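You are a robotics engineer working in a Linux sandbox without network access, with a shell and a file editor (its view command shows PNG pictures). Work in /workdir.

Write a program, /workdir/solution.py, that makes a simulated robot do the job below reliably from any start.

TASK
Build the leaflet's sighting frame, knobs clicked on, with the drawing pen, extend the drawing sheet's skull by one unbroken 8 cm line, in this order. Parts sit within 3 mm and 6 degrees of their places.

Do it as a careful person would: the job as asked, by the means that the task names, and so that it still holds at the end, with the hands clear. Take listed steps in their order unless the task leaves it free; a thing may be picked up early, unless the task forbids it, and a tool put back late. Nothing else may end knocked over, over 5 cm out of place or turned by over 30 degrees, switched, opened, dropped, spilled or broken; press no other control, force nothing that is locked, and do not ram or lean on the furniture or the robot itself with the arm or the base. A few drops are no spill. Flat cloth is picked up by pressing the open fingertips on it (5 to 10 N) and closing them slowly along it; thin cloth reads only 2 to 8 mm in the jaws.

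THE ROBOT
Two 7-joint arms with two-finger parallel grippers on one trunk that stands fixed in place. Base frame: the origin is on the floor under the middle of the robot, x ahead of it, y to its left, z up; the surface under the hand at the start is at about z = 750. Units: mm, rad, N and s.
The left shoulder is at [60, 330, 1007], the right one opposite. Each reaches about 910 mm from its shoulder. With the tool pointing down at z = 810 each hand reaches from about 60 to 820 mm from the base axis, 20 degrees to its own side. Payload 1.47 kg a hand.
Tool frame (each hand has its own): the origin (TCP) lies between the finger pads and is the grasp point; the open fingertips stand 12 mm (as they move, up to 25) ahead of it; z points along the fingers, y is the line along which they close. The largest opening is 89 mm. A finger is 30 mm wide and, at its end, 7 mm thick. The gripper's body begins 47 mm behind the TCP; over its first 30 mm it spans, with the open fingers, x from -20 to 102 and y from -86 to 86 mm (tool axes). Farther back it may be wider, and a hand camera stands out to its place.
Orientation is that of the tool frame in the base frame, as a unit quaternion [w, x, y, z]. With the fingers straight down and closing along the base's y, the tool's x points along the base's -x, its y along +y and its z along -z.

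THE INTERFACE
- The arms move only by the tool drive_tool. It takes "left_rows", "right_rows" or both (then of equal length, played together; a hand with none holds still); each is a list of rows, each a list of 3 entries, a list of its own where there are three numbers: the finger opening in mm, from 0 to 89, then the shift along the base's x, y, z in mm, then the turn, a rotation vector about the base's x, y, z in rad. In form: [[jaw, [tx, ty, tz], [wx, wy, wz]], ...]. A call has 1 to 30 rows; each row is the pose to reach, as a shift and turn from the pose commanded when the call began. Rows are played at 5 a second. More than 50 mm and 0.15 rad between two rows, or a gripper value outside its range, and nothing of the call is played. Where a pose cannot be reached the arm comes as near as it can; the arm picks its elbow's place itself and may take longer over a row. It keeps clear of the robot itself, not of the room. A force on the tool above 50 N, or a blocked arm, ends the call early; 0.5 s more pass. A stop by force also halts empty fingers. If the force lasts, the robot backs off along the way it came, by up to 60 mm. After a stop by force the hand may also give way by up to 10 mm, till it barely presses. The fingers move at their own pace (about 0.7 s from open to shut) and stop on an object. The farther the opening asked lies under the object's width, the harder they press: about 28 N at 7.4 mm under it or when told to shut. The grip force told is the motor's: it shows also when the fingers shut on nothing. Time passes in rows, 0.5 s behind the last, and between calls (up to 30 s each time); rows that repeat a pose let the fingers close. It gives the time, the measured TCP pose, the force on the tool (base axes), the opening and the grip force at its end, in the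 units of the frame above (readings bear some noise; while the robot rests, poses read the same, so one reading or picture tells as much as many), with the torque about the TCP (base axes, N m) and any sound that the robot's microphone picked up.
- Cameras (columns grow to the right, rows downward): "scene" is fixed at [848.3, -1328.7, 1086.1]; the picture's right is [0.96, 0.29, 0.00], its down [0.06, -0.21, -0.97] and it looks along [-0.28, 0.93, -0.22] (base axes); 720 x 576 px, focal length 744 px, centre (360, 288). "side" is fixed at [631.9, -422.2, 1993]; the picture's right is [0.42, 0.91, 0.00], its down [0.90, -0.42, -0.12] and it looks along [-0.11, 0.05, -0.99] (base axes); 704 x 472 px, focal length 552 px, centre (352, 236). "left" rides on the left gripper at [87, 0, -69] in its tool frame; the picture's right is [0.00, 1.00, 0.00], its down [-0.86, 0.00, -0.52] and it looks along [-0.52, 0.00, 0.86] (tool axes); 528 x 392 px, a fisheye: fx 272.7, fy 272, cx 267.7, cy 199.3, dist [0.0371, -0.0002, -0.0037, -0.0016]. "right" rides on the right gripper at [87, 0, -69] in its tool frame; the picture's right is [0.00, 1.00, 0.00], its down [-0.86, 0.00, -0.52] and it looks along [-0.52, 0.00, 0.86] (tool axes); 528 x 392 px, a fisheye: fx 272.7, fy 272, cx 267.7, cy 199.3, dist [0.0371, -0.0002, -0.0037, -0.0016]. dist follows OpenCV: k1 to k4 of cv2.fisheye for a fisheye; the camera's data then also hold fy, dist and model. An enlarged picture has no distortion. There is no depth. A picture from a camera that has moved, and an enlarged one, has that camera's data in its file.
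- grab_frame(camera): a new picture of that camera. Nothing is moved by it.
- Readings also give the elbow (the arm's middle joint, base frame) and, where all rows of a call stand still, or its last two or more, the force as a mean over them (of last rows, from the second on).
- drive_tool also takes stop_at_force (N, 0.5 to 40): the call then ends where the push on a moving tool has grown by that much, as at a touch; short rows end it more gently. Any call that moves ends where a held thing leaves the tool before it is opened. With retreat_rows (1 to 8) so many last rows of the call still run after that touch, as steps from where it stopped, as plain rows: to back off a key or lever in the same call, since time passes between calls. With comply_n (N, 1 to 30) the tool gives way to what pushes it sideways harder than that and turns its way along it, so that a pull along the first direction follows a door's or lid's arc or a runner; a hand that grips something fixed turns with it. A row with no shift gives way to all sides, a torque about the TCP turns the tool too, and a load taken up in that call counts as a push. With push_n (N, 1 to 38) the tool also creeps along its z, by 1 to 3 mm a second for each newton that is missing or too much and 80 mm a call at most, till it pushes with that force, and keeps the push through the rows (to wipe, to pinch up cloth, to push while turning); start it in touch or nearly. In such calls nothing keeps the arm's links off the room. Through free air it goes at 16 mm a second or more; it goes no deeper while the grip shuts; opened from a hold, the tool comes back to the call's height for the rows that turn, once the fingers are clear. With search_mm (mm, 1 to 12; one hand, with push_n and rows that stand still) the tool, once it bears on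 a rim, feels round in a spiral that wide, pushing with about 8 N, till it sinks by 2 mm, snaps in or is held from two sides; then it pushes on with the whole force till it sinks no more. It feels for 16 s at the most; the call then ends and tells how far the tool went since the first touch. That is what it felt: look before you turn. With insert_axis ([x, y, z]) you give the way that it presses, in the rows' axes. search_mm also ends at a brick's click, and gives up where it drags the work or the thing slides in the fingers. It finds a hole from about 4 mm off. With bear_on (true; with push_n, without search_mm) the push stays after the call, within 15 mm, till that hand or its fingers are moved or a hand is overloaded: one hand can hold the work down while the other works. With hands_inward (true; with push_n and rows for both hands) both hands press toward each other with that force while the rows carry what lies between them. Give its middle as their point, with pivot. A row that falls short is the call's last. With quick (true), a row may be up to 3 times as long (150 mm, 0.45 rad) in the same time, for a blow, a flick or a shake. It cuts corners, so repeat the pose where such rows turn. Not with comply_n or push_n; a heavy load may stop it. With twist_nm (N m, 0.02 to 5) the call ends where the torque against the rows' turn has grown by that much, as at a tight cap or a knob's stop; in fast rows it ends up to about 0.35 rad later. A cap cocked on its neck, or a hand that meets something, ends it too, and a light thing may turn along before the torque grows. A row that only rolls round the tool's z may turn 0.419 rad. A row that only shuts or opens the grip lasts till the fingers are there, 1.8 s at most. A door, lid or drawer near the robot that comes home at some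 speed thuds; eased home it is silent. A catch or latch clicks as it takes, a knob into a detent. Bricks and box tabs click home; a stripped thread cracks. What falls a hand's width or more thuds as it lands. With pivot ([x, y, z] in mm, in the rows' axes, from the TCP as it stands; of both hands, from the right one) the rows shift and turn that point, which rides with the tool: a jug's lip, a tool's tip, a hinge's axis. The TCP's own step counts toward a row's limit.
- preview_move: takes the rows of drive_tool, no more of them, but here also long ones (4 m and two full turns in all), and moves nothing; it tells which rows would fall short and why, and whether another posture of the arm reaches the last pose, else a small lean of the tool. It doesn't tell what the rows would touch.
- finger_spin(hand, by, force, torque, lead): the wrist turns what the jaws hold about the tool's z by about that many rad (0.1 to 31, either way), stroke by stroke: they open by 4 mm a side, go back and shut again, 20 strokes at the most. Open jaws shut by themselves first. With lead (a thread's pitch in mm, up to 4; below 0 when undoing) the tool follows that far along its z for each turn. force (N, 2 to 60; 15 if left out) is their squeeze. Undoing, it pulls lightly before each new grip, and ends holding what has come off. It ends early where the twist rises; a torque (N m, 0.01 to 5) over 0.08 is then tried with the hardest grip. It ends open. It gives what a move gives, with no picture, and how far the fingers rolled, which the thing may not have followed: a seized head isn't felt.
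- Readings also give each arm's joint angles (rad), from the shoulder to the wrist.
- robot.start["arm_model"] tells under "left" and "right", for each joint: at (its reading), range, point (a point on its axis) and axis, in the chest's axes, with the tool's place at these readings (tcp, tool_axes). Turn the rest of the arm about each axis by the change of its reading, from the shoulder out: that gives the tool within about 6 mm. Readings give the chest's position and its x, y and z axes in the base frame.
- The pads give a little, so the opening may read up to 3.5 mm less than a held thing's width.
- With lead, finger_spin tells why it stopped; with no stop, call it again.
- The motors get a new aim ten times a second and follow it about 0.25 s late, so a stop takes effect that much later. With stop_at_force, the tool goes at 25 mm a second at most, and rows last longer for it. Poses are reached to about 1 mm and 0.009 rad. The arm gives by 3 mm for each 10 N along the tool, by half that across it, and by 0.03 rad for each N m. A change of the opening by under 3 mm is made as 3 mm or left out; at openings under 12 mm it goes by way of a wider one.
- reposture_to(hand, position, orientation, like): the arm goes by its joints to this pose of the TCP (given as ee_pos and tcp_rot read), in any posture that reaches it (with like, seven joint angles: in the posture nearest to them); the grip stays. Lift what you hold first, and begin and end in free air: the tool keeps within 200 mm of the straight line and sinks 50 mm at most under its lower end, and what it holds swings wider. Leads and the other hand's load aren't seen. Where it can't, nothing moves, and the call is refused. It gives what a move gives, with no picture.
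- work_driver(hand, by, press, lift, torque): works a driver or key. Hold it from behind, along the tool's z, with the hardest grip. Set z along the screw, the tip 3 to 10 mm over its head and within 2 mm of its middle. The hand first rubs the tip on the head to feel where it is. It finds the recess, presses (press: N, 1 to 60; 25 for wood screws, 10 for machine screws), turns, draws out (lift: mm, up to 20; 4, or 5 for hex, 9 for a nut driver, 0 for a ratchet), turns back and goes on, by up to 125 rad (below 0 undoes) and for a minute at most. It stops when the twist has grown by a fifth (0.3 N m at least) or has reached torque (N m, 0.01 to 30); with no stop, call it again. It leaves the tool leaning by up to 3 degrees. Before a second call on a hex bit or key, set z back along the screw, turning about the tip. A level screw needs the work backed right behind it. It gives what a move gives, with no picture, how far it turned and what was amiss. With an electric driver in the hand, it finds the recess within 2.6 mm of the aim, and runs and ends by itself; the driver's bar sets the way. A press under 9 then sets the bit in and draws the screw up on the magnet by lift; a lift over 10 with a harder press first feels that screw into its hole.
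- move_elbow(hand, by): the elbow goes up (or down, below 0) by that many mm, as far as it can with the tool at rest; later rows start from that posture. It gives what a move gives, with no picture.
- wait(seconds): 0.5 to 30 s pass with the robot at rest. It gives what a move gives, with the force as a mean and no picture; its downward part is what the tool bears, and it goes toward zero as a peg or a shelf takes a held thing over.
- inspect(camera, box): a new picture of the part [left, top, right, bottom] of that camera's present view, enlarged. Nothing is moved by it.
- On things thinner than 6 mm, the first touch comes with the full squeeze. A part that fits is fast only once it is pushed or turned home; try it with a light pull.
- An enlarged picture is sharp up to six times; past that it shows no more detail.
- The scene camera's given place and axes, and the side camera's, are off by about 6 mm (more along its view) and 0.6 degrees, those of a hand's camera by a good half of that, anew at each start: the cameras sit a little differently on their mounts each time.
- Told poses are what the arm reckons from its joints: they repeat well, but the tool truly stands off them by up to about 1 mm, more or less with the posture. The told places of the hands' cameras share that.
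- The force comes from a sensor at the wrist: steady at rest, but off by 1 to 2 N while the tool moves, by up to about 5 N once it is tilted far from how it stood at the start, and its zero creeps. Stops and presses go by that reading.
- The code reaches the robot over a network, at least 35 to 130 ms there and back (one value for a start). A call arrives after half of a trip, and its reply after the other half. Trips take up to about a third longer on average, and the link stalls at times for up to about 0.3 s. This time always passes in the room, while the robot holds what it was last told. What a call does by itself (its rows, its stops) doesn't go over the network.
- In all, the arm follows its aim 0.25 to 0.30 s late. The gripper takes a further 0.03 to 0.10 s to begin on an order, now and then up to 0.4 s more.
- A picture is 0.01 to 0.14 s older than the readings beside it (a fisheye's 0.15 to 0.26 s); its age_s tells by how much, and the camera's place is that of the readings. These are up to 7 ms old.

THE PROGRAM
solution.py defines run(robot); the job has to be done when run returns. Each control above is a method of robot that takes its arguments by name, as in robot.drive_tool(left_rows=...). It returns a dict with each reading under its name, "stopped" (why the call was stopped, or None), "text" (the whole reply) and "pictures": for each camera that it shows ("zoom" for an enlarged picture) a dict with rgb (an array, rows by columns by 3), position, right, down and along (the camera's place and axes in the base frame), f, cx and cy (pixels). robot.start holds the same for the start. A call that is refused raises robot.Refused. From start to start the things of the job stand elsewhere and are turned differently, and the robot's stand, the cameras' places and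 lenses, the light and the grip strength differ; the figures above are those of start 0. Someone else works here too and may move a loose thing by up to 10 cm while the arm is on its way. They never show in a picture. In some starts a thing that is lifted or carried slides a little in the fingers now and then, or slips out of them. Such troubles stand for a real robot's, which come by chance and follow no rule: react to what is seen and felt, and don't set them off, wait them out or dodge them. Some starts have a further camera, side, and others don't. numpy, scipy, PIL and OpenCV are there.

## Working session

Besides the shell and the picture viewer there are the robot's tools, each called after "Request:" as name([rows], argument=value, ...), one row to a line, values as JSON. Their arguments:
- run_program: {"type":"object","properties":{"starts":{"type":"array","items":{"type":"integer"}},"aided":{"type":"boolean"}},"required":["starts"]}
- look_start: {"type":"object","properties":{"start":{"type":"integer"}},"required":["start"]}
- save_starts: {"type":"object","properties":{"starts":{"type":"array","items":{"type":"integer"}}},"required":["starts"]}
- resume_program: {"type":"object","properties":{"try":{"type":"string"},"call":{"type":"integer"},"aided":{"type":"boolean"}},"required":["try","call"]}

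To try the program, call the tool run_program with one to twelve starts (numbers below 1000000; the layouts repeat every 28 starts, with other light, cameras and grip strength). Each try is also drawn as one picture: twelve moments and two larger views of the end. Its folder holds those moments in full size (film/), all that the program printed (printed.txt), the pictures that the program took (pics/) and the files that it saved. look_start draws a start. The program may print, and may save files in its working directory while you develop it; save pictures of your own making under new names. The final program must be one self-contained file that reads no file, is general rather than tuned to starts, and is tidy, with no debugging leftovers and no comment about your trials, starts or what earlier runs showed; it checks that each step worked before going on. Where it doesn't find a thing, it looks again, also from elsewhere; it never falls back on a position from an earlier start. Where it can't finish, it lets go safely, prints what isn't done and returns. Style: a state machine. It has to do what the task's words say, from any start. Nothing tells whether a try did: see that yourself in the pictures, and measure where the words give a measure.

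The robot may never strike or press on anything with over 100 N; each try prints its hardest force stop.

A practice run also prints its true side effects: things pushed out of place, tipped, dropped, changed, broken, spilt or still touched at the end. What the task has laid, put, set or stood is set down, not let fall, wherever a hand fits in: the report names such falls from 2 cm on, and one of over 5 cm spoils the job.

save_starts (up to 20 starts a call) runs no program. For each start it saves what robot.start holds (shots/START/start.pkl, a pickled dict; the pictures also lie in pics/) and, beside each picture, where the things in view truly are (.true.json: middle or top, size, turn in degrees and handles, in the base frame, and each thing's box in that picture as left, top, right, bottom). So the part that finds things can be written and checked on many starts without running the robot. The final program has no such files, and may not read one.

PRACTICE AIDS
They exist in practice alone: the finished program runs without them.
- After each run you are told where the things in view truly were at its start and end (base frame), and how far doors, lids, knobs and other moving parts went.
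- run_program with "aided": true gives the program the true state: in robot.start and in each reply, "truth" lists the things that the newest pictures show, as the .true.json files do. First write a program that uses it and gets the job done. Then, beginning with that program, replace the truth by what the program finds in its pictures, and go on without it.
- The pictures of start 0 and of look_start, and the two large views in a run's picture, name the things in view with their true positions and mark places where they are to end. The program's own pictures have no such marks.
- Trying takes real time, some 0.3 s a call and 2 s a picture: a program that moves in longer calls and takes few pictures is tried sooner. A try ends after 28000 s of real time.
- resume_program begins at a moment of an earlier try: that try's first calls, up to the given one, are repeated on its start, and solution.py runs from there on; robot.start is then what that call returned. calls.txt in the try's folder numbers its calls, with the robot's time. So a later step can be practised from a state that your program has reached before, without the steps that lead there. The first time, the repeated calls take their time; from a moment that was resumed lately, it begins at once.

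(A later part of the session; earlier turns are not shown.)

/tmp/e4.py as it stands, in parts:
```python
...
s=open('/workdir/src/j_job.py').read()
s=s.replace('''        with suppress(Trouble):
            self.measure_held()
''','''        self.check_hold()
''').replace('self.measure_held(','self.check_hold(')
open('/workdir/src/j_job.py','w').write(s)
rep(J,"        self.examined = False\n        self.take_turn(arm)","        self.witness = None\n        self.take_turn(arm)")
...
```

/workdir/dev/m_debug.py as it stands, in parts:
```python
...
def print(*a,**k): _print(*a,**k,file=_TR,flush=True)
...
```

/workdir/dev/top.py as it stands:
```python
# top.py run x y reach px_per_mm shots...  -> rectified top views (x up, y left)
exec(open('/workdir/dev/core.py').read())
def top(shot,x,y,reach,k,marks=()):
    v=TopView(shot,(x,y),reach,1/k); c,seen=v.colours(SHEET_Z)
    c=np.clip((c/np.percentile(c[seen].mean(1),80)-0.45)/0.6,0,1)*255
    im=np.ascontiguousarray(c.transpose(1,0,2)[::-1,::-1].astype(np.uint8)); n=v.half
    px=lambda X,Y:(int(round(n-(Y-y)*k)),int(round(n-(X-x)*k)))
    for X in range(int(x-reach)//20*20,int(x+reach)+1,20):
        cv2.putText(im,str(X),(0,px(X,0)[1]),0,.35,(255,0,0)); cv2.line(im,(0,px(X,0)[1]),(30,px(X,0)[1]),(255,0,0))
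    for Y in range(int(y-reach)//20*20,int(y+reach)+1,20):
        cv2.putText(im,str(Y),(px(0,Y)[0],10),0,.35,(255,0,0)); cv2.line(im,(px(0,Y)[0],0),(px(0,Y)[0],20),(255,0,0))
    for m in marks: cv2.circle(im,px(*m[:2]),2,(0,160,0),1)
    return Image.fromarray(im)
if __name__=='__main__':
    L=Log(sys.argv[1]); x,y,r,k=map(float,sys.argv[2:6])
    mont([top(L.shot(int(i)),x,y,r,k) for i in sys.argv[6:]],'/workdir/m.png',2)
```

Request:
run_program(starts=[137,138,139,140,141,142,143,144,145,146,147,148])

```text
start 137: the program ran to its end; ended at 789 s after 492 calls; force stops 0; side effects: none; picture: runs/058_start137/film.png
truly, at the start (base frame, mm): frame base middle [407.0, -253.0, 761.0], turned -80.0 degrees; grooved post middle [444.0, 31.0, 836.0], turned -98.0 degrees; grooved post middle [434.0, -43.0, 836.0], turned -98.0 degrees; bottom rail middle [330.0, 193.0, 778.0], turned -98.0 degrees; grid pane middle [462.0, 170.0, 806.0], turned -98.0 degrees; top rail middle [393.0, 174.0, 780.0], turned -98.0 degrees; sight rod middle [378.0, 25.0, 790.0], turned -98.0 degrees; sight sleeve middle [369.0, -39.0, 788.0], turned -98.0 degrees; peep sight middle [295.0, 87.0, 792.0], turned -98.0 degrees; post knob middle [302.0, 25.0, 778.0], turned -98.0 degrees; post knob middle [265.0, -144.0, 760.0], turned 6.0 degrees; drawing pen middle [697.0, -25.0, 756.0], turned -173.0 degrees; drawing sheet middle [700.0, -154.0, 750.0], its own corners [[552.0, 51.0, 750.0], [550.0, -360.0, 758.0], [848.0, -360.0, 754.0], [848.0, 60.0, 754.0]], 100% lying open; frame board middle [372.0, 96.0, 764.0], turned -98.0 degrees; pen cap middle [690.0, 34.0, 758.0], turned -173.0 degrees; brown wrapping paper middle [674.0, 303.0, 752.0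], its own corners [[553.0, 415.0, 750.0], [608.0, 191.0, 752.0], [800.0, 179.0, 753.0], [740.0, 484.0, 756.0]], 100% lying open
truly, at the end (base frame, mm): frame base middle [407.0, -253.0, 761.0], turned -80.0 degrees; grooved post middle [468.0, -323.0, 836.0], turned -80.0 degrees; grooved post middle [440.0, -165.0, 836.0], turned 100.0 degrees; bottom rail middle [454.0, -244.0, 782.0], turned -80.0 degrees; grid pane middle [454.0, -244.0, 844.0], turned -80.0 degrees; top rail middle [455.0, -244.0, 902.0], turned -80.0 degrees; sight rod middle [356.0, -262.0, 790.0], turned -13.0 degrees; sight sleeve middle [356.0, -262.0, 792.0], turned -102.0 degrees; peep sight middle [356.0, -262.0, 836.0], turned -80.0 degrees; post knob middle [440.0, -165.0, 917.0], turned -125.0 degrees; post knob middle [468.0, -323.0, 917.0], turned -50.0 degrees; drawing pen middle [695.0, -26.0, 756.0], turned -173.0 degrees; drawing sheet middle [697.0, -153.0, 750.0], its own corners [[545.0, 48.0, 750.0], [552.0, -363.0, 758.0], [850.0, -357.0, 754.0], [841.0, 63.0, 754.0]], 100% lying open; frame leaflet middle [359.0, -624.0, 883.0], turned -88.0 degrees
Setback: the bottom rail has slid in the jaws
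Setback: the bottom rail has slid in the jaws
The frame is built and the line is drawn.

start 138: the program ran to its end; ended at 1076 s after 606 calls; force stops 0; side effects: none; picture: runs/058_start138/film.png
truly, at the start (base frame, mm): frame base middle [435.0, -189.0, 761.0], turned -84.0 degrees; grooved post middle [474.0, 114.0, 836.0], turned -90.0 degrees; grooved post middle [473.0, 39.0, 836.0], turned -90.0 degrees; bottom rail middle [340.0, 260.0, 778.0], turned -90.0 degrees; grid pane middle [473.0, 254.0, 806.0], turned -90.0 degrees; top rail middle [405.0, 249.0, 780.0], turned -90.0 degrees; sight rod middle [409.0, 99.0, 790.0], turned -90.0 degrees; sight sleeve middle [408.0, 34.0, 788.0], turned -90.0 degrees; peep sight middle [319.0, 150.0, 792.0], turned -90.0 degrees; post knob middle [334.0, 90.0, 778.0], turned -90.0 degrees; post knob middle [333.0, 30.0, 778.0], turned -90.0 degrees; drawing pen middle [747.0, 25.0, 756.0], turned -173.0 degrees; drawing sheet middle [750.0, -104.0, 750.0], its own corners [[602.0, 101.0, 750.0], [600.0, -310.0, 758.0], [898.0, -310.0, 754.0], [898.0, 110.0, 754.0]], 100% lying open; frame board middle [394.0, 169.0, 764.0], turned -90.0 degrees; graphite pencil middle [716.0, -373.0, 754.0], turned -2.0 degrees; dip pen middle [715.0, -427.0, 754.0], turned 95.0 degrees
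truly, at the end (base frame, mm): frame base middle [435.0, -189.0, 761.0], turned -84.0 degrees; grooved post middle [492.0, -263.0, 836.0], turned -84.0 degrees; grooved post middle [475.0, -104.0, 836.0], turned 96.0 degrees; bottom rail middle [483.0, -183.0, 782.0], turned 96.0 degrees; grid pane middle [483.0, -184.0, 844.0], turned 96.0 degrees; top rail middle [483.0, -183.0, 902.0], turned -84.0 degrees; sight rod middle [383.0, -195.0, 790.0], turned -16.0 degrees; sight sleeve middle [383.0, -194.0, 792.0], turned -106.0 degrees; peep sight middle [384.0, -195.0, 836.0], turned -84.0 degrees; post knob middle [475.0, -104.0, 917.0], turned 55.0 degrees; post knob middle [492.0, -263.0, 917.0], turned -174.0 degrees; drawing pen middle [748.0, 26.0, 756.0], turned -175.0 degrees; drawing sheet middle [750.0, -104.0, 750.0], its own corners [[604.0, 101.0, 750.0], [599.0, -309.0, 758.0], [898.0, -311.0, 754.0], [900.0, 109.0, 754.0]], 100% lying open; frame leaflet middle [429.0, -587.0, 883.0], turned -89.0 degrees
Setback: the fingers missed the bottom rail
Setback: the peep sight slipped out of the fingers
Setback: the peep sight slipped out of the fingers
Setback: the peep sight slipped out of the fingers
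The frame is built and the line is drawn.

start 139: the program ran to its end; ended at 740 s after 445 calls; force stops 0; side effects: none; picture: runs/058_start139/film.png
truly, at the start (base frame, mm): frame base middle [401.0, -301.0, 761.0], turned -73.0 degrees; grooved post middle [524.0, 8.0, 836.0], turned -84.0 degrees; grooved post middle [532.0, -66.0, 836.0], turned -84.0 degrees; bottom rail middle [374.0, 138.0, 778.0], turned -84.0 degrees; grid pane middle [507.0, 147.0, 806.0], turned -84.0 degrees; top rail middle [439.0, 135.0, 780.0], turned -84.0 degrees; sight rod middle [461.0, -14.0, 790.0], turned -84.0 degrees; sight sleeve middle [468.0, -78.0, 788.0], turned -84.0 degrees; peep sight middle [366.0, 26.0, 792.0], turned -84.0 degrees; post knob middle [387.0, -32.0, 778.0], turned -84.0 degrees; post knob middle [394.0, -91.0, 778.0], turned -84.0 degrees; drawing pen middle [745.0, -48.0, 756.0], turned 180.0 degrees; drawing sheet middle [750.0, -204.0, 750.0], its own corners [[602.0, 1.0, 750.0], [600.0, -410.0, 758.0], [898.0, -410.0, 754.0], [898.0, 10.0, 754.0]], 100% lying open; frame board middle [438.0, 54.0, 764.0], turned -84.0 degrees; frame leaflet middle [408.0, -659.0, 883.0], turned -87.0 degrees; pen cap middle [745.0, 11.0, 758.0], turned 180.0 degrees
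truly, at the end (base frame, mm): frame base middle [401.0, -301.0, 761.0], turned -73.0 degrees; grooved post middle [471.0, -363.0, 836.0], turned -72.0 degrees; grooved post middle [423.0, -210.0, 836.0], turned 107.0 degrees; bottom rail middle [447.0, -286.0, 782.0], turned -73.0 degrees; grid pane middle [447.0, -287.0, 844.0], turned -73.0 degrees; top rail middle [447.0, -287.0, 902.0], turned -73.0 degrees; sight rod middle [351.0, -317.0, 790.0], turned -162.0 degrees; sight sleeve middle [351.0, -317.0, 792.0], turned 130.0 degrees; peep sight middle [351.0, -317.0, 836.0], turned 107.0 degrees; post knob middle [423.0, -210.0, 917.0], turned -73.0 degrees; post knob middle [471.0, -363.0, 917.0], turned -163.0 degrees; drawing pen middle [742.0, -49.0, 756.0], turned 178.0 degrees; drawing sheet middle [748.0, -204.0, 750.0], its own corners [[599.0, -1.0, 750.0], [601.0, -411.0, 758.0], [899.0, -409.0, 754.0], [895.0, 11.0, 754.0]], 100% lying open; frame leaflet middle [408.0, -659.0, 883.0], turned -87.0 degrees
Setback: the top rail slipped out of the fingers
The frame is built and the line is drawn.

start 140: the program ran to its end; ended at 653 s after 401 calls; force stops 0; side effects: none; picture: runs/058_start140/film.png
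truly, at the start (base frame, mm): frame base middle [391.0, -287.0, 761.0], turned 0.0 degrees; grooved post middle [463.0, 27.0, 836.0], turned -79.0 degrees; grooved post middle [477.0, -47.0, 836.0], turned -79.0 degrees; bottom rail middle [304.0, 144.0, 778.0], turned -79.0 degrees; grid pane middle [436.0, 164.0, 806.0], turned -79.0 degrees; top rail middle [370.0, 146.0, 780.0], turned -79.0 degrees; sight rod middle [402.0, 0.0, 790.0], turned -79.0 degrees; sight sleeve middle [464.0, -183.0, 770.0], turned -40.0 degrees; peep sight middle [305.0, 32.0, 792.0], turned -79.0 degrees; post knob middle [330.0, -24.0, 778.0], turned -79.0 degrees; post knob middle [341.0, -83.0, 778.0], turned -79.0 degrees; drawing pen middle [697.0, -75.0, 756.0], turned -173.0 degrees; drawing sheet middle [700.0, -204.0, 750.0], its own corners [[552.0, 1.0, 750.0], [550.0, -410.0, 758.0], [848.0, -410.0, 754.0], [848.0, 10.0, 754.0]], 100% lying open; frame board middle [375.0, 66.0, 764.0], turned -79.0 degrees; brown wrapping paper middle [674.0, 253.0, 752.0], its own corners [[553.0, 365.0, 750.0], [608.0, 141.0, 752.0], [800.0, 129.0, 753.0], [740.0, 434.0, 756.0]], 100% lying open; buff packing paper middle [709.0, 258.0, 752.0], its own corners [[589.0, 424.0, 756.0], [594.0, 111.0, 760.0], [824.0, 104.0, 761.0], [829.0, 424.0, 756.0]], 100% lying open
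truly, at the end (base frame, mm): frame base middle [391.0, -287.0, 761.0], turned 0.0 degrees; grooved post middle [471.0, -238.0, 836.0], turned 0.0 degrees; grooved post middle [311.0, -239.0, 836.0], turned 0.0 degrees; bottom rail middle [391.0, -238.0, 782.0], turned -180.0 degrees; grid pane middle [390.0, -238.0, 844.0], turned -180.0 degrees; top rail middle [391.0, -238.0, 902.0], turned -180.0 degrees; sight rod middle [391.0, -339.0, 790.0], turned -90.0 degrees; sight sleeve middle [391.0, -339.0, 792.0], turned -130.0 degrees; peep sight middle [391.0, -338.0, 836.0], turned 0.0 degrees; post knob middle [311.0, -239.0, 917.0], turned 1.0 degrees; post knob middle [471.0, -238.0, 917.0], turned -89.0 degrees; drawing pen middle [693.0, -75.0, 756.0], turned -173.0 degrees; drawing sheet middle [696.0, -204.0, 750.0], its own corners [[545.0, -2.0, 750.0], [551.0, -413.0, 758.0], [849.0, -407.0, 754.0], [841.0, 12.0, 754.0]], 100% lying open; frame leaflet middle [362.0, -680.0, 883.0], turned -92.0 degrees
The frame is built and the line is drawn.

start 141: the program ran to its end; ended at 599 s after 380 calls; force stops 0; side effects: none; picture: runs/058_start141/film.png
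truly, at the start (base frame, mm): frame base middle [399.0, -132.0, 761.0], turned -180.0 degrees; grooved post middle [479.0, 118.0, 836.0], turned -92.0 degrees; grooved post middle [476.0, 43.0, 836.0], turned -92.0 degrees; bottom rail middle [350.0, 268.0, 778.0], turned -92.0 degrees; grid pane middle [483.0, 258.0, 806.0], turned -92.0 degrees; top rail middle [415.0, 255.0, 780.0], turned -92.0 degrees; sight rod middle [414.0, 105.0, 790.0], turned -92.0 degrees; sight sleeve middle [411.0, 40.0, 788.0], turned -92.0 degrees; peep sight middle [326.0, 159.0, 792.0], turned -92.0 degrees; post knob middle [338.0, 98.0, 778.0], turned -92.0 degrees; post knob middle [230.0, -38.0, 760.0], turned -105.0 degrees; drawing pen middle [697.0, 75.0, 756.0], turned -173.0 degrees; drawing sheet middle [700.0, -54.0, 750.0], its own corners [[552.0, 151.0, 750.0], [550.0, -260.0, 758.0], [848.0, -260.0, 754.0], [848.0, 160.0, 754.0]], 100% lying open; frame board middle [402.0, 176.0, 764.0], turned -92.0 degrees; graphite pencil middle [666.0, -323.0, 754.0], turned -2.0 degrees; brown wrapping paper middle [674.0, 403.0, 752.0], its own corners [[553.0, 515.0, 750.0], [608.0, 291.0, 752.0], [800.0, 279.0, 753.0], [740.0, 584.0, 756.0]], 100% lying open
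truly, at the end (base frame, mm): frame base middle [400.0, -132.0, 761.0], turned -180.0 degrees; grooved post middle [320.0, -180.0, 836.0], turned -180.0 degrees; grooved post middle [480.0, -180.0, 836.0], turned 0.0 degrees; bottom rail middle [400.0, -180.0, 782.0], turned -180.0 degrees; grid pane middle [399.0, -180.0, 844.0], turned -180.0 degrees; top rail middle [400.0, -180.0, 902.0], turned -180.0 degrees; sight rod middle [399.0, -80.0, 790.0], turned 0.0 degrees; sight sleeve middle [400.0, -80.0, 792.0], turned -90.0 degrees; peep sight middle [400.0, -80.0, 836.0], turned -180.0 degrees; post knob middle [481.0, -180.0, 917.0], turned 135.0 degrees; post knob middle [320.0, -180.0, 917.0], turned -106.0 degrees; drawing pen middle [694.0, 77.0, 756.0], turned -172.0 degrees; drawing sheet middle [697.0, -54.0, 750.0], its own corners [[546.0, 148.0, 750.0], [550.0, -262.0, 758.0], [849.0, -258.0, 754.0], [842.0, 162.0, 754.0]], 100% lying open; frame leaflet middle [350.0, -520.0, 883.0], turned -94.0 degrees
The frame is built and the line is drawn.

start 142: the program ran to its end; ended at 989 s after 533 calls; force stops 0; side effects: none; picture: runs/058_start142/film.png
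truly, at the start (base frame, mm): frame base middle [448.0, -197.0, 761.0], turned 3.0 degrees; grooved post middle [480.0, 87.0, 836.0], turned -96.0 degrees; grooved post middle [472.0, 12.0, 836.0], turned -96.0 degrees; bottom rail middle [359.0, 244.0, 778.0], turned -96.0 degrees; grid pane middle [491.0, 226.0, 806.0], turned -96.0 degrees; top rail middle [423.0, 228.0, 780.0], turned -96.0 degrees; sight rod middle [413.0, 78.0, 790.0], turned -96.0 degrees; sight sleeve middle [407.0, 13.0, 788.0], turned -96.0 degrees; peep sight middle [329.0, 137.0, 792.0], turned -96.0 degrees; post knob middle [338.0, 76.0, 778.0], turned -96.0 degrees; post knob middle [314.0, -154.0, 760.0], turned 81.0 degrees; drawing pen middle [747.0, -25.0, 756.0], turned -173.0 degrees; drawing sheet middle [750.0, -154.0, 750.0], its own corners [[602.0, 51.0, 750.0], [600.0, -360.0, 758.0], [898.0, -360.0, 754.0], [898.0, 60.0, 754.0]], 100% lying open; frame board middle [405.0, 149.0, 764.0], turned -96.0 degrees; frame leaflet middle [418.0, -531.0, 883.0], turned -87.0 degrees; brown wrapping paper middle [724.0, 303.0, 752.0], its own corners [[603.0, 415.0, 750.0], [658.0, 191.0, 752.0], [850.0, 179.0, 753.0], [790.0, 484.0, 756.0]], 100% lying open
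truly, at the end (base frame, mm): frame base middle [448.0, -197.0, 761.0], turned 3.0 degrees; grooved post middle [526.0, -146.0, 836.0], turned -177.0 degrees; grooved post middle [366.0, -153.0, 836.0], turned 3.0 degrees; bottom rail middle [446.0, -149.0, 782.0], turned 3.0 degrees; grid pane middle [446.0, -149.0, 844.0], turned 3.0 degrees; top rail middle [447.0, -149.0, 902.0], turned -178.0 degrees; sight rod middle [451.0, -249.0, 790.0], turned -177.0 degrees; sight sleeve middle [452.0, -250.0, 792.0], turned 160.0 degrees; peep sight middle [452.0, -250.0, 836.0], turned -177.0 degrees; post knob middle [366.0, -153.0, 917.0], turned 152.0 degrees; post knob middle [526.0, -146.0, 917.0], turned 83.0 degrees; drawing pen middle [748.0, -26.0, 756.0], turned -174.0 degrees; drawing sheet middle [750.0, -154.0, 750.0], its own corners [[603.0, 51.0, 750.0], [600.0, -359.0, 758.0], [898.0, -360.0, 754.0], [899.0, 59.0, 754.0]], 100% lying open; frame leaflet middle [418.0, -531.0, 883.0], turned -87.0 degrees
Setback: the bottom rail slipped out of the fingers
Setback: the knob slipped out of the fingers
The frame is built and the line is drawn.

start 143: the program ran to its end; ended at 2514 s after 1164 calls; force stops 0; side effects: none; picture: runs/058_start143/film.png
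truly, at the start (base frame, mm): frame base middle [401.0, -321.0, 761.0], turned 0.0 degrees; grooved post middle [478.0, 28.0, 836.0], turned -90.0 degrees; grooved post middle [478.0, -47.0, 836.0], turned -90.0 degrees; bottom rail middle [343.0, 173.0, 778.0], turned -90.0 degrees; grid pane middle [476.0, 168.0, 806.0], turned -90.0 degrees; top rail middle [408.0, 163.0, 780.0], turned -90.0 degrees; sight rod middle [413.0, 13.0, 790.0], turned -90.0 degrees; sight sleeve middle [413.0, -52.0, 788.0], turned -90.0 degrees; peep sight middle [323.0, 63.0, 792.0], turned -90.0 degrees; post knob middle [338.0, 3.0, 778.0], turned -90.0 degrees; post knob middle [346.0, -236.0, 760.0], turned 3.0 degrees; drawing pen middle [697.0, -75.0, 756.0], turned -173.0 degrees; drawing sheet middle [700.0, -204.0, 750.0], its own corners [[552.0, 1.0, 750.0], [550.0, -410.0, 758.0], [848.0, -410.0, 754.0], [848.0, 10.0, 754.0]], 100% lying open; frame board middle [398.0, 83.0, 764.0], turned -90.0 degrees; graphite pencil middle [666.0, -473.0, 754.0], turned -2.0 degrees; pen cap middle [690.0, -16.0, 758.0], turned -173.0 degrees
truly, at the end (base frame, mm): frame base middle [401.0, -321.0, 761.0], turned 0.0 degrees; grooved post middle [481.0, -273.0, 836.0], turned -180.0 degrees; grooved post middle [321.0, -273.0, 836.0], turned -180.0 degrees; bottom rail middle [401.0, -273.0, 782.0], turned -180.0 degrees; grid pane middle [401.0, -272.0, 844.0], turned -180.0 degrees; top rail middle [402.0, -273.0, 902.0], turned -180.0 degrees; sight rod middle [402.0, -372.0, 790.0], turned -179.0 degrees; sight sleeve middle [402.0, -372.0, 792.0], turned -67.0 degrees; peep sight middle [401.0, -372.0, 836.0], turned -180.0 degrees; post knob middle [321.0, -273.0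, 917.0], turned 136.0 degrees; post knob middle [482.0, -273.0, 917.0], turned -167.0 degrees; drawing pen middle [693.0, -75.0, 756.0], turned -173.0 degrees; drawing sheet middle [697.0, -204.0, 750.0], its own corners [[547.0, -2.0, 750.0], [550.0, -412.0, 758.0], [849.0, -409.0, 754.0], [842.0, 11.0, 754.0]], 100% lying open; frame leaflet middle [362.0, -658.0, 883.0], turned -83.0 degrees
Setback: the post slipped out of the fingers
Setback: the post slipped out of the fingers
Setback: there is no way to take the knob
Setback: there is no way to take the knob
Setback: the knob slipped out of the fingers
Setback: the left arm was stopped on its way
Setback: the left arm was stopped on its way
Setback: the left arm was stopped on its way
Setback: the pen cannot be seen from the side
The frame is built and the line is drawn.

start 144: the program ran to its end; ended at 643 s after 409 calls; force stops 0; side effects: none; picture: runs/058_start144/film.png
truly, at the start (base frame, mm): frame base middle [384.0, -175.0, 761.0], turned -104.0 degrees; grooved post middle [451.0, 130.0, 836.0], turned -94.0 degrees; grooved post middle [445.0, 55.0, 836.0], turned -94.0 degrees; bottom rail middle [327.0, 285.0, 778.0], turned -94.0 degrees; grid pane middle [459.0, 270.0, 806.0], turned -94.0 degrees; top rail middle [391.0, 270.0, 780.0], turned -94.0 degrees; sight rod middle [385.0, 120.0, 790.0], turned -94.0 degrees; sight sleeve middle [380.0, 55.0, 788.0], turned -94.0 degrees; peep sight middle [299.0, 176.0, 792.0], turned -94.0 degrees; post knob middle [309.0, 116.0, 778.0], turned -94.0 degrees; post knob middle [305.0, 56.0, 778.0], turned -94.0 degrees; drawing pen middle [697.0, 25.0, 756.0], turned -173.0 degrees; drawing sheet middle [700.0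, -104.0, 750.0], its own corners [[552.0, 101.0, 750.0], [550.0, -310.0, 758.0], [848.0, -310.0, 754.0], [848.0, 110.0, 754.0]], 100% lying open; brown wrapping paper middle [674.0, 353.0, 752.0], its own corners [[553.0, 465.0, 750.0], [608.0, 241.0, 752.0], [800.0, 229.0, 753.0], [740.0, 534.0, 756.0]], 100% lying open; buff packing paper middle [709.0, 358.0, 752.0], its own corners [[589.0, 524.0, 756.0], [594.0, 211.0, 760.0], [824.0, 204.0, 761.0], [829.0, 524.0, 756.0]], 100% lying open; blank sheet middle [785.0, 261.0, 750.0], its own corners [[638.0, 368.0, 750.0], [635.0, 158.0, 753.0], [931.0, 154.0, 757.0], [935.0, 363.0, 750.0]], 100% lying open
truly, at the end (base frame, mm): frame base middle [384.0, -175.0, 761.0], turned -104.0 degrees; grooved post middle [412.0, -264.0, 836.0], turned -104.0 degrees; grooved post middle [450.0, -108.0, 836.0], turned -104.0 degrees; bottom rail middle [431.0, -186.0, 782.0], turned -104.0 degrees; grid pane middle [431.0, -186.0, 844.0], turned 76.0 degrees; top rail middle [431.0, -186.0, 902.0], turned -104.0 degrees; sight rod middle [333.0, -162.0, 790.0], turned -14.0 degrees; sight sleeve middle [333.0, -162.0, 792.0], turned -104.0 degrees; peep sight middle [333.0, -162.0, 836.0], turned -104.0 degrees; post knob middle [450.0, -108.0, 917.0], turned -104.0 degrees; post knob middle [412.0, -264.0, 917.0], turned -14.0 degrees; drawing pen middle [698.0, 25.0, 756.0], turned -173.0 degrees; drawing sheet middle [702.0, -105.0, 750.0], its own corners [[543.0, 91.0, 750.0], [565.0, -319.0, 758.0], [863.0, -302.0, 754.0], [838.0, 117.0, 754.0]], 100% lying open; frame leaflet middle [371.0, -518.0, 883.0], turned -91.0 degrees
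The frame is built and the line is drawn.

start 145: the program ran to its end; ended at 705 s after 431 calls; force stops 0; side effects: none; picture: runs/058_start145/film.png
truly, at the start (base frame, mm): frame base middle [313.0, -270.0, 761.0], turned -87.0 degrees; grooved post middle [442.0, 28.0, 836.0], turned -95.0 degrees; grooved post middle [436.0, -47.0, 836.0], turned -95.0 degrees; bottom rail middle [320.0, 184.0, 778.0], turned -95.0 degrees; grid pane middle [452.0, 167.0, 806.0], turned -95.0 degrees; top rail middle [384.0, 168.0, 780.0], turned -95.0 degrees; sight rod middle [376.0, 18.0, 790.0], turned -95.0 degrees; sight sleeve middle [434.0, -265.0, 770.0], turned 81.0 degrees; peep sight middle [291.0, 76.0, 792.0], turned -95.0 degrees; post knob middle [301.0, 15.0, 778.0], turned -95.0 degrees; post knob middle [289.0, -145.0, 760.0], turned -179.0 degrees; drawing pen middle [697.0, -25.0, 756.0], turned -173.0 degrees; drawing sheet middle [700.0, -154.0, 750.0], its own corners [[552.0, 51.0, 750.0], [550.0, -360.0, 758.0], [848.0, -360.0, 754.0], [848.0, 60.0, 754.0]], 100% lying open; frame board middle [367.0, 89.0, 764.0], turned -95.0 degrees; pen cap middle [690.0, 34.0, 758.0], turned -173.0 degrees; brown wrapping paper middle [674.0, 303.0, 752.0], its own corners [[553.0, 415.0, 750.0], [608.0, 191.0, 752.0], [800.0, 179.0, 753.0], [740.0, 484.0, 756.0]], 100% lying open
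truly, at the end (base frame, mm): frame base middle [313.0, -270.0, 761.0], turned -87.0 degrees; grooved post middle [366.0, -347.0, 836.0], turned -86.0 degrees; grooved post middle [356.0, -187.0, 836.0], turned 93.0 degrees; bottom rail middle [361.0, -267.0, 782.0], turned -87.0 degrees; grid pane middle [361.0, -268.0, 844.0], turned -87.0 degrees; top rail middle [361.0, -267.0, 902.0], turned -87.0 degrees; sight rod middle [261.0, -273.0, 790.0], turned -41.0 degrees; sight sleeve middle [262.0, -273.0, 792.0], turned 107.0 degrees; peep sight middle [261.0, -273.0, 836.0], turned 93.0 degrees; post knob middle [356.0, -187.0, 917.0], turned -132.0 degrees; post knob middle [366.0, -347.0, 917.0], turned 163.0 degrees; drawing pen middle [698.0, -25.0, 756.0], turned -173.0 degrees; drawing sheet middle [700.0, -154.0, 750.0], its own corners [[556.0, 53.0, 750.0], [547.0, -358.0, 758.0], [846.0, -363.0, 754.0], [852.0, 57.0, 754.0]], 100% lying open; frame leaflet middle [352.0, -631.0, 883.0], turned -95.0 degrees
Setback: the peep sight has slid in the jaws
The frame is built and the line is drawn.

start 146: the program ran to its end; ended at 700 s after 414 calls; force stops 0; side effects: none; picture: runs/058_start146/film.png
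truly, at the start (base frame, mm): frame base middle [429.0, -284.0, 761.0], turned -23.0 degrees; grooved post middle [505.0, -6.0, 836.0], turned -97.0 degrees; grooved post middle [496.0, -80.0, 836.0], turned -97.0 degrees; bottom rail middle [389.0, 155.0, 778.0], turned -97.0 degrees; grid pane middle [521.0, 134.0, 806.0], turned -97.0 degrees; top rail middle [453.0, 137.0, 780.0], turned -97.0 degrees; sight rod middle [439.0, -12.0, 790.0], turned -97.0 degrees; sight sleeve middle [282.0, -185.0, 770.0], turned 1.0 degrees; peep sight middle [356.0, 49.0, 792.0], turned -97.0 degrees; post knob middle [363.0, -13.0, 778.0], turned -97.0 degrees; post knob middle [355.0, -72.0, 778.0], turned -97.0 degrees; drawing pen middle [747.0, -75.0, 756.0], turned -173.0 degrees; drawing sheet middle [750.0, -204.0, 750.0], its own corners [[602.0, 1.0, 750.0], [600.0, -410.0, 758.0], [898.0, -410.0, 754.0], [898.0, 10.0, 754.0]], 100% lying open; frame board middle [433.0, 59.0, 764.0], turned -97.0 degrees; graphite pencil middle [716.0, -473.0, 754.0], turned -2.0 degrees; frame leaflet middle [394.0, -627.0, 883.0], turned -89.0 degrees
truly, at the end (base frame, mm): frame base middle [429.0, -284.0, 761.0], turned -23.0 degrees; grooved post middle [521.0, -271.0, 836.0], turned 157.0 degrees; grooved post middle [374.0, -208.0, 836.0], turned 157.0 degrees; bottom rail middle [447.0, -240.0, 782.0], turned -23.0 degrees; grid pane middle [448.0, -240.0, 844.0], turned 157.0 degrees; top rail middle [448.0, -240.0, 902.0], turned 157.0 degrees; sight rod middle [409.0, -332.0, 791.0], turned -90.0 degrees; sight sleeve middle [409.0, -332.0, 792.0], turned -68.0 degrees; peep sight middle [409.0, -332.0, 836.0], turned 157.0 degrees; post knob middle [374.0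, -208.0, 917.0], turned 157.0 degrees; post knob middle [521.0, -271.0, 917.0], turned 157.0 degrees; drawing pen middle [748.0, -74.0, 756.0], turned -175.0 degrees; drawing sheet middle [749.0, -204.0, 750.0], its own corners [[602.0, 1.0, 750.0], [600.0, -410.0, 758.0], [898.0, -410.0, 754.0], [898.0, 10.0, 754.0]], 100% lying open; frame leaflet middle [394.0, -627.0, 883.0], turned -89.0 degrees
The frame is built and the line is drawn.

start 147: the program ran to its end; ended at 665 s after 414 calls; force stops 0; side effects: none; picture: runs/058_start147/film.png
truly, at the start (base frame, mm): frame base middle [425.0, -335.0, 761.0], turned -80.0 degrees; grooved post middle [517.0, -50.0, 836.0], turned -97.0 degrees; grooved post middle [508.0, -125.0, 836.0], turned -97.0 degrees; bottom rail middle [400.0, 110.0, 778.0], turned -97.0 degrees; grid pane middle [532.0, 89.0, 806.0], turned -97.0 degrees; top rail middle [463.0, 92.0, 780.0], turned -97.0 degrees; sight rod middle [450.0, -57.0, 790.0], turned -97.0 degrees; sight sleeve middle [443.0, -122.0, 788.0], turned -97.0 degrees; peep sight middle [367.0, 3.0, 792.0], turned -97.0 degrees; post knob middle [375.0, -58.0, 778.0], turned -97.0 degrees; post knob middle [367.0, -118.0, 778.0], turned -97.0 degrees; drawing pen middle [742.0, -125.0, 756.0], turned 180.0 degrees; drawing sheet middle [750.0, -254.0, 750.0], its own corners [[602.0, -49.0, 750.0], [600.0, -459.0, 758.0], [898.0, -460.0, 754.0], [898.0, -40.0, 754.0]], 100% lying open; frame board middle [444.0, 14.0, 764.0], turned -97.0 degrees; frame leaflet middle [402.0, -683.0, 883.0], turned -93.0 degrees; graphite pencil middle [716.0, -523.0, 754.0], turned -2.0 degrees
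truly, at the end (base frame, mm): frame base middle [425.0, -335.0, 761.0], turned -80.0 degrees; grooved post middle [487.0, -406.0, 836.0], turned -80.0 degrees; grooved post middle [459.0, -248.0, 836.0], turned 100.0 degrees; bottom rail middle [473.0, -326.0, 782.0], turned -80.0 degrees; grid pane middle [473.0, -327.0, 844.0], turned -80.0 degrees; top rail middle [473.0, -327.0, 902.0], turned -80.0 degrees; sight rod middle [374.0, -344.0, 790.0], turned -57.0 degrees; sight sleeve middle [374.0, -344.0, 792.0], turned -35.0 degrees; peep sight middle [375.0, -344.0, 836.0], turned -80.0 degrees; post knob middle [459.0, -248.0, 917.0], turned -80.0 degrees; post knob middle [487.0, -406.0, 917.0], turned -170.0 degrees; drawing pen middle [737.0, -126.0, 756.0], turned -179.0 degrees; drawing sheet middle [746.0, -254.0, 750.0], its own corners [[584.0, -60.0, 750.0], [611.0, -470.0, 758.0], [909.0, -449.0, 754.0], [878.0, -30.0, 754.0]], 100% lying open; frame leaflet middle [402.0, -683.0, 883.0], turned -93.0 degrees
The frame is built and the line is drawn.

start 148: the program ran to its end; ended at 773 s after 459 calls; force stops 0; side effects: none; picture: runs/058_start148/film.png
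truly, at the start (base frame, mm): frame base middle [434.0, -244.0, 761.0], turned -73.0 degrees; grooved post middle [517.0, 49.0, 836.0], turned -86.0 degrees; grooved post middle [523.0, -26.0, 836.0], turned -86.0 degrees; bottom rail middle [372.0, 184.0, 778.0], turned -86.0 degrees; grid pane middle [505.0, 189.0, 806.0], turned -86.0 degrees; top rail middle [437.0, 179.0, 780.0], turned -86.0 degrees; sight rod middle [453.0, 29.0, 790.0], turned -86.0 degrees; sight sleeve middle [304.0, -213.0, 770.0], turned -143.0 degrees; peep sight middle [360.0, 73.0, 792.0], turned -86.0 degrees; post knob middle [379.0, 14.0, 778.0], turned -86.0 degrees; post knob middle [323.0, -159.0, 760.0], turned -103.0 degrees; drawing pen middle [747.0, -25.0, 756.0], turned -173.0 degrees; drawing sheet middle [750.0, -154.0, 750.0], its own corners [[602.0, 51.0, 750.0], [600.0, -360.0, 758.0], [898.0, -360.0, 754.0], [898.0, 60.0, 754.0]], 100% lying open; frame board middle [433.0, 98.0, 764.0], turned -86.0 degrees; pen cap middle [740.0, 34.0, 758.0], turned -173.0 degrees; brown wrapping paper middle [724.0, 303.0, 752.0], its own corners [[603.0, 415.0, 750.0], [658.0, 191.0, 752.0], [850.0, 179.0, 753.0], [790.0, 484.0, 756.0]], 100% lying open
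truly, at the end (base frame, mm): frame base middle [434.0, -244.0, 761.0], turned -73.0 degrees; grooved post middle [504.0, -306.0, 836.0], turned -73.0 degrees; grooved post middle [457.0, -153.0, 836.0], turned 106.0 degrees; bottom rail middle [480.0, -229.0, 782.0], turned -73.0 degrees; grid pane middle [480.0, -229.0, 844.0], turned -73.0 degrees; top rail middle [481.0, -229.0, 902.0], turned -73.0 degrees; sight rod middle [385.0, -259.0, 790.0], turned -47.0 degrees; sight sleeve middle [385.0, -259.0, 792.0], turned 167.0 degrees; peep sight middle [385.0, -259.0, 836.0], turned 107.0 degrees; post knob middle [457.0, -153.0, 917.0], turned -117.0 degrees; post knob middle [504.0, -306.0, 917.0], turned 71.0 degrees; drawing pen middle [748.0, -24.0, 756.0], turned -174.0 degrees; drawing sheet middle [750.0, -154.0, 750.0], its own corners [[605.0, 52.0, 750.0], [599.0, -359.0, 758.0], [898.0, -362.0, 754.0], [901.0, 58.0, 754.0]], 100% lying open; frame leaflet middle [419.0, -643.0, 883.0], turned -96.0 degrees
Setback: the peep sight slipped out of the fingers
The frame is built and the line is drawn.
```

```bash
cd /workdir; export OMP_NUM_THREADS=1 OPENBLAS_NUM_THREADS=1; cat dev/vl.py; rm -f m.png; python dev/vl.py 058; ls -la m.png; ls runs/058_start143 | head
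```

```text
# vl.py RUNPREFIX : lines of CLEAN runs (no log), measured independently from the saved pictures (longest straight run of ink)
exec(open('/workdir/dev/top.py').read().split("if __name__")[0])
def pic(f):
    p=json.load(open(f[:-4]+'.json')); p['rgb']=cv2.imread(f)[...,::-1].copy()
    C=camera_pose(p); return Shot(p,C,shifted(C,-C[:3,2]*0)@pose((0,3000,300)),10)
ims=[]
for d in sorted(x for r in sys.argv[1:] for x in glob.glob(f'/workdir/runs/{r}*')):
    run=os.path.basename(d); best=None
    for f in sorted(glob.glob(d+'/pics/*_zoom.png'),key=lambda f:int(os.path.basename(f).split('_')[0]))[::-1][:8]:
        s=pic(f); mid=np.r_[(s.size/2-[s.picture['cx'],s.picture['cy']])/s.picture['f'],1]; ray=s.camera[:3,:3]@mid
        if ray[2]>-0.3: continue
        hit=s.eye+s.camera[:3,2]*(SHEET_Z-s.eye[2])/s.camera[2,2]; across=s.size[0]/s.picture['f']*norm(hit-s.eye)
        if across<240: continue
        hit=s.eye+ray*(SHEET_Z-s.eye[2])/ray[2]
        if not 500<s.eye[0]<900 or abs(s.eye[1])>350: continue
        hit=np.array([690,-40,SHEET_Z])
        v=InkView(s,hit,170,[]); m=((v.ink>0.06)*255).astype(np.uint8); m=cv2.dilate(m,disc(2))
        Ls=cv2.HoughLinesP(m,1,np.pi/720,120,minLineLength=150,maxLineGap=0)
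        for x0,y0,x1,y1 in ([] if Ls is None else Ls[:,0]):
            a,b=v.grid[y0,x0],v.grid[y1,x1]; n=norm(a-b)-2
            if n<110 and (best is None or n>best[0]): best=(n,a,b,s,f)
        if best: break
    if not best: print(run,'no line'); continue
    n,a,b,s,f=best; print(run,os.path.basename(f),'straight unbroken run of %.0f mm'%n)
    im=top(s,*(a+b)/2,58,3.3); ImageDraw.Draw(im).text((100,365),run,fill=(255,0,255)); ims.append(im)
mont(ims,'/workdir/m.png',4)
058_start137 524_zoom.png straight unbroken run of 100 mm
058_start138 643_zoom.png straight unbroken run of 97 mm
058_start139 472_zoom.png straight unbroken run of 86 mm
058_start140 430_zoom.png straight unbroken run of 83 mm
058_start141 410_zoom.png straight unbroken run of 87 mm
058_start142 567_zoom.png straight unbroken run of 85 mm
058_start143 1212_zoom.png straight unbroken run of 83 mm
058_start144 440_zoom.png straight unbroken run of 88 mm
058_start145 461_zoom.png straight unbroken run of 98 mm
058_start146 439_zoom.png straight unbroken run of 81 mm
058_start147 442_zoom.png straight unbroken run of 83 mm
058_start148 491_zoom.png straight unbroken run of 85 mm
-rw-r--r-- 1 agent agent 1616196 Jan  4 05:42 m.png
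calls.txt
film
film.png
pics
printed.txt
solution.py
```

View /workdir/m.png

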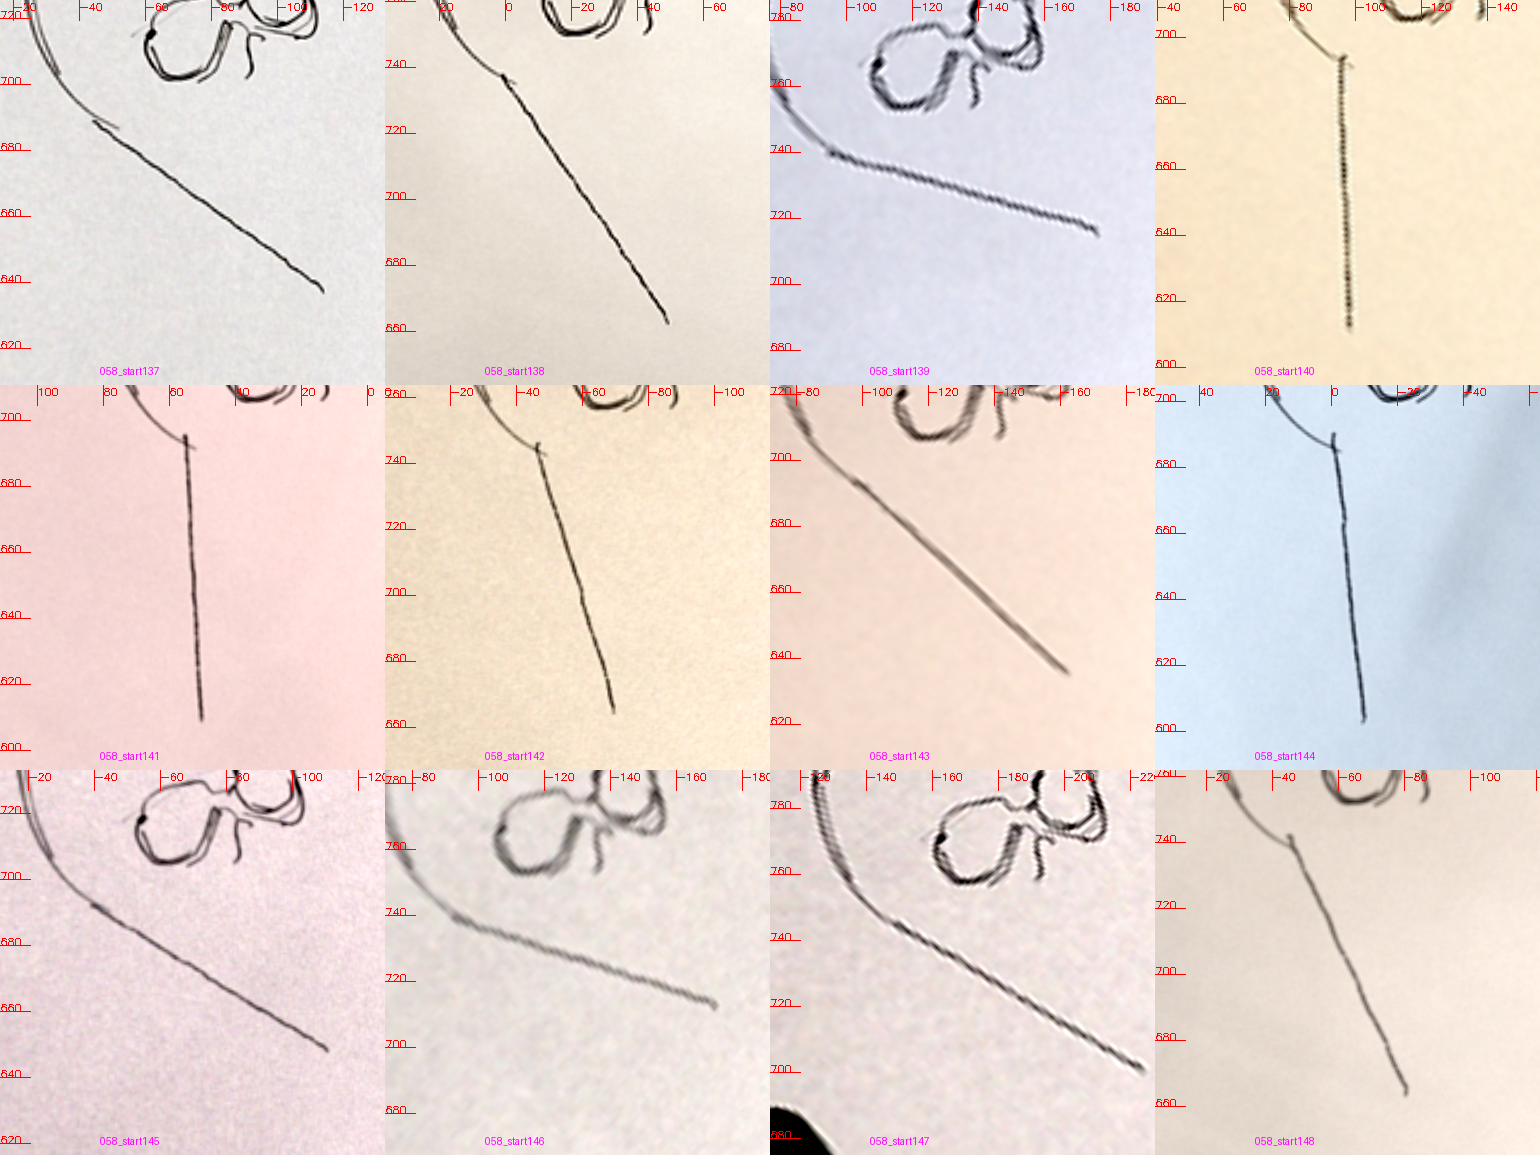

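```bash
cd /workdir && grep -n "LINE\|def plan_lines" src/*.py; sed -n '/^def plan_lines/,/^def plan_stroke/p' src/h_plan.py; grep -n -i "stop" runs/058_start143/calls.txt | head -5; tail -3 runs/058_start143/calls.txt | cut -c1-300
```

```text
src/c_fit.py:59:                          cv2.INTER_LINEAR, borderMode=cv2.BORDER_REPLICATE)
src/e_search.py:111:        return cv2.remap(image.astype(np.float32), cells, None, cv2.INTER_LINEAR)
src/h_plan.py:431:LINE_LENGTH = 85.0      # the first few mm of it lie on the sketch
src/h_plan.py:434:def plan_lines(sketch, view):
src/h_plan.py:440:        start, finish = joint + np.outer((-3, LINE_LENGTH - 3), apply(pose(turn=UP * bend), heading))
def plan_lines(sketch, view):
    """Lines that carry on from just inside a sketch's loose end over blank paper, the least bent first."""
    end, heading = loose_end(sketch)
    lines = []
    for bend in sorted(np.arange(-1.2, 1.21, 0.2), key=abs):
        joint = sketch[norm(sketch - end) < 5 + 3 * abs(bend)].mean(0)
        start, finish = joint + np.outer((-3, LINE_LENGTH - 3), apply(pose(turn=UP * bend), heading))
        crosses = norm(strip(start, finish, 10, 0.2)[::5, :1] - sketch[::4]).min() < 3
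        if not crosses and not view.at(view.no_paper, strip(start, finish, -8, 8)).any():
            lines.append((start, finish))
    return lines


def plan_stroke(hold, lines, obstacles):
1162 2510.4 s reposture_to
1163 2512.8 s drive_tool
1164 2513.8 s reposture_to
```

```bash
cd /workdir && cmp solution.py runs/058_start143/solution.py && echo "solution.py is the version that was run"; python - <<'EOF'
import numpy as np
# base(x,y,deg); post,post,bottom,pane,top (x,y,deg); rod,sleeve (x,y); peep (x,y,deg); knob,knob (x,y)  -- true end places of run 058
R={137:[(407,-253,-80),(468,-323,-80),(440,-165,100),(454,-244,-80),(454,-244,-80),(455,-244,-80),(356,-262),(356,-262),(356,-262,-80),(440,-165),(468,-323)],
138:[(435,-189,-84),(492,-263,-84),(475,-104,96),(483,-183,96),(483,-184,96),(483,-183,-84),(383,-195),(383,-194),(384,-195,-84),(475,-104),(492,-263)],
139:[(401,-301,-73),(471,-363,-72),(423,-210,107),(447,-286,-73),(447,-287,-73),(447,-287,-73),(351,-317),(351,-317),(351,-317,107),(423,-210),(471,-363)],
140:[(391,-287,0),(471,-238,0),(311,-239,0),(391,-238,-180),(390,-238,-180),(391,-238,-180),(391,-339),(391,-339),(391,-338,0),(311,-239),(471,-238)],
141:[(400,-132,-180),(320,-180,-180),(480,-180,0),(400,-180,-180),(399,-180,-180),(400,-180,-180),(399,-80),(400,-80),(400,-80,-180),(481,-180),(320,-180)],
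142:[(448,-197,3),(526,-146,-177),(366,-153,3),(446,-149,3),(446,-149,3),(447,-149,-178),(451,-249),(452,-250),(452,-250,-177),(366,-153),(526,-146)],
143:[(401,-321,0),(481,-273,-180),(321,-273,-180),(401,-273,-180),(401,-272,-180),(402,-273,-180),(402,-372),(402,-372),(401,-372,-180),(321,-273),(482,-273)],
144:[(384,-175,-104),(412,-264,-104),(450,-108,-104),(431,-186,-104),(431,-186,76),(431,-186,-104),(333,-162),(333,-162),(333,-162,-104),(450,-108),(412,-264)],
145:[(313,-270,-87),(366,-347,-86),(356,-187,93),(361,-267,-87),(361,-268,-87),(361,-267,-87),(261,-273),(262,-273),(261,-273,93),(356,-187),(366,-347)],
146:[(429,-284,-23),(521,-271,157),(374,-208,157),(447,-240,-23),(448,-240,157),(448,-240,157),(409,-332),(409,-332),(409,-332,157),(374,-208),(521,-271)],
147:[(425,-335,-80),(487,-406,-80),(459,-248,100),(473,-326,-80),(473,-327,-80),(473,-327,-80),(374,-344),(374,-344),(375,-344,-80),(459,-248),(487,-406)],
148:[(434,-244,-73),(504,-306,-73),(457,-153,106),(480,-229,-73),(480,-229,-73),(481,-229,-73),(385,-259),(385,-259),(385,-259,107),(457,-153),(504,-306)]}
S=[(80,48)]*2+[(0,48)]*3+[(0,-52)]*3+[(80,48)]*2
for k,(b,*P) in R.items():
    a=np.radians(b[2]); M=np.array([[np.cos(a),np.sin(a)],[-np.sin(a),np.cos(a)]])
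    d=[np.hypot(abs(q[0])-s[0],q[1]-s[1]) for p,s in zip(P,S) for q in [M@np.subtract(p[:2],b[:2])]]
    t=[abs((p[2]-b[2]+90)%180-90) for p in P if len(p)>2]
    print(k,'worst %.1f mm, %d deg'%(max(d),max(t)))
EOF
```

```text
solution.py is the version that was run
137 worst 1.0 mm, 0 deg
138 worst 1.1 mm, 0 deg
139 worst 1.0 mm, 1 deg
140 worst 1.4 mm, 0 deg
141 worst 1.0 mm, 0 deg
142 worst 1.7 mm, 1 deg
143 worst 1.4 mm, 0 deg
144 worst 1.0 mm, 0 deg
145 worst 1.0 mm, 1 deg
146 worst 0.8 mm, 0 deg
147 worst 1.2 mm, 0 deg
148 worst 1.5 mm, 1 deg
```

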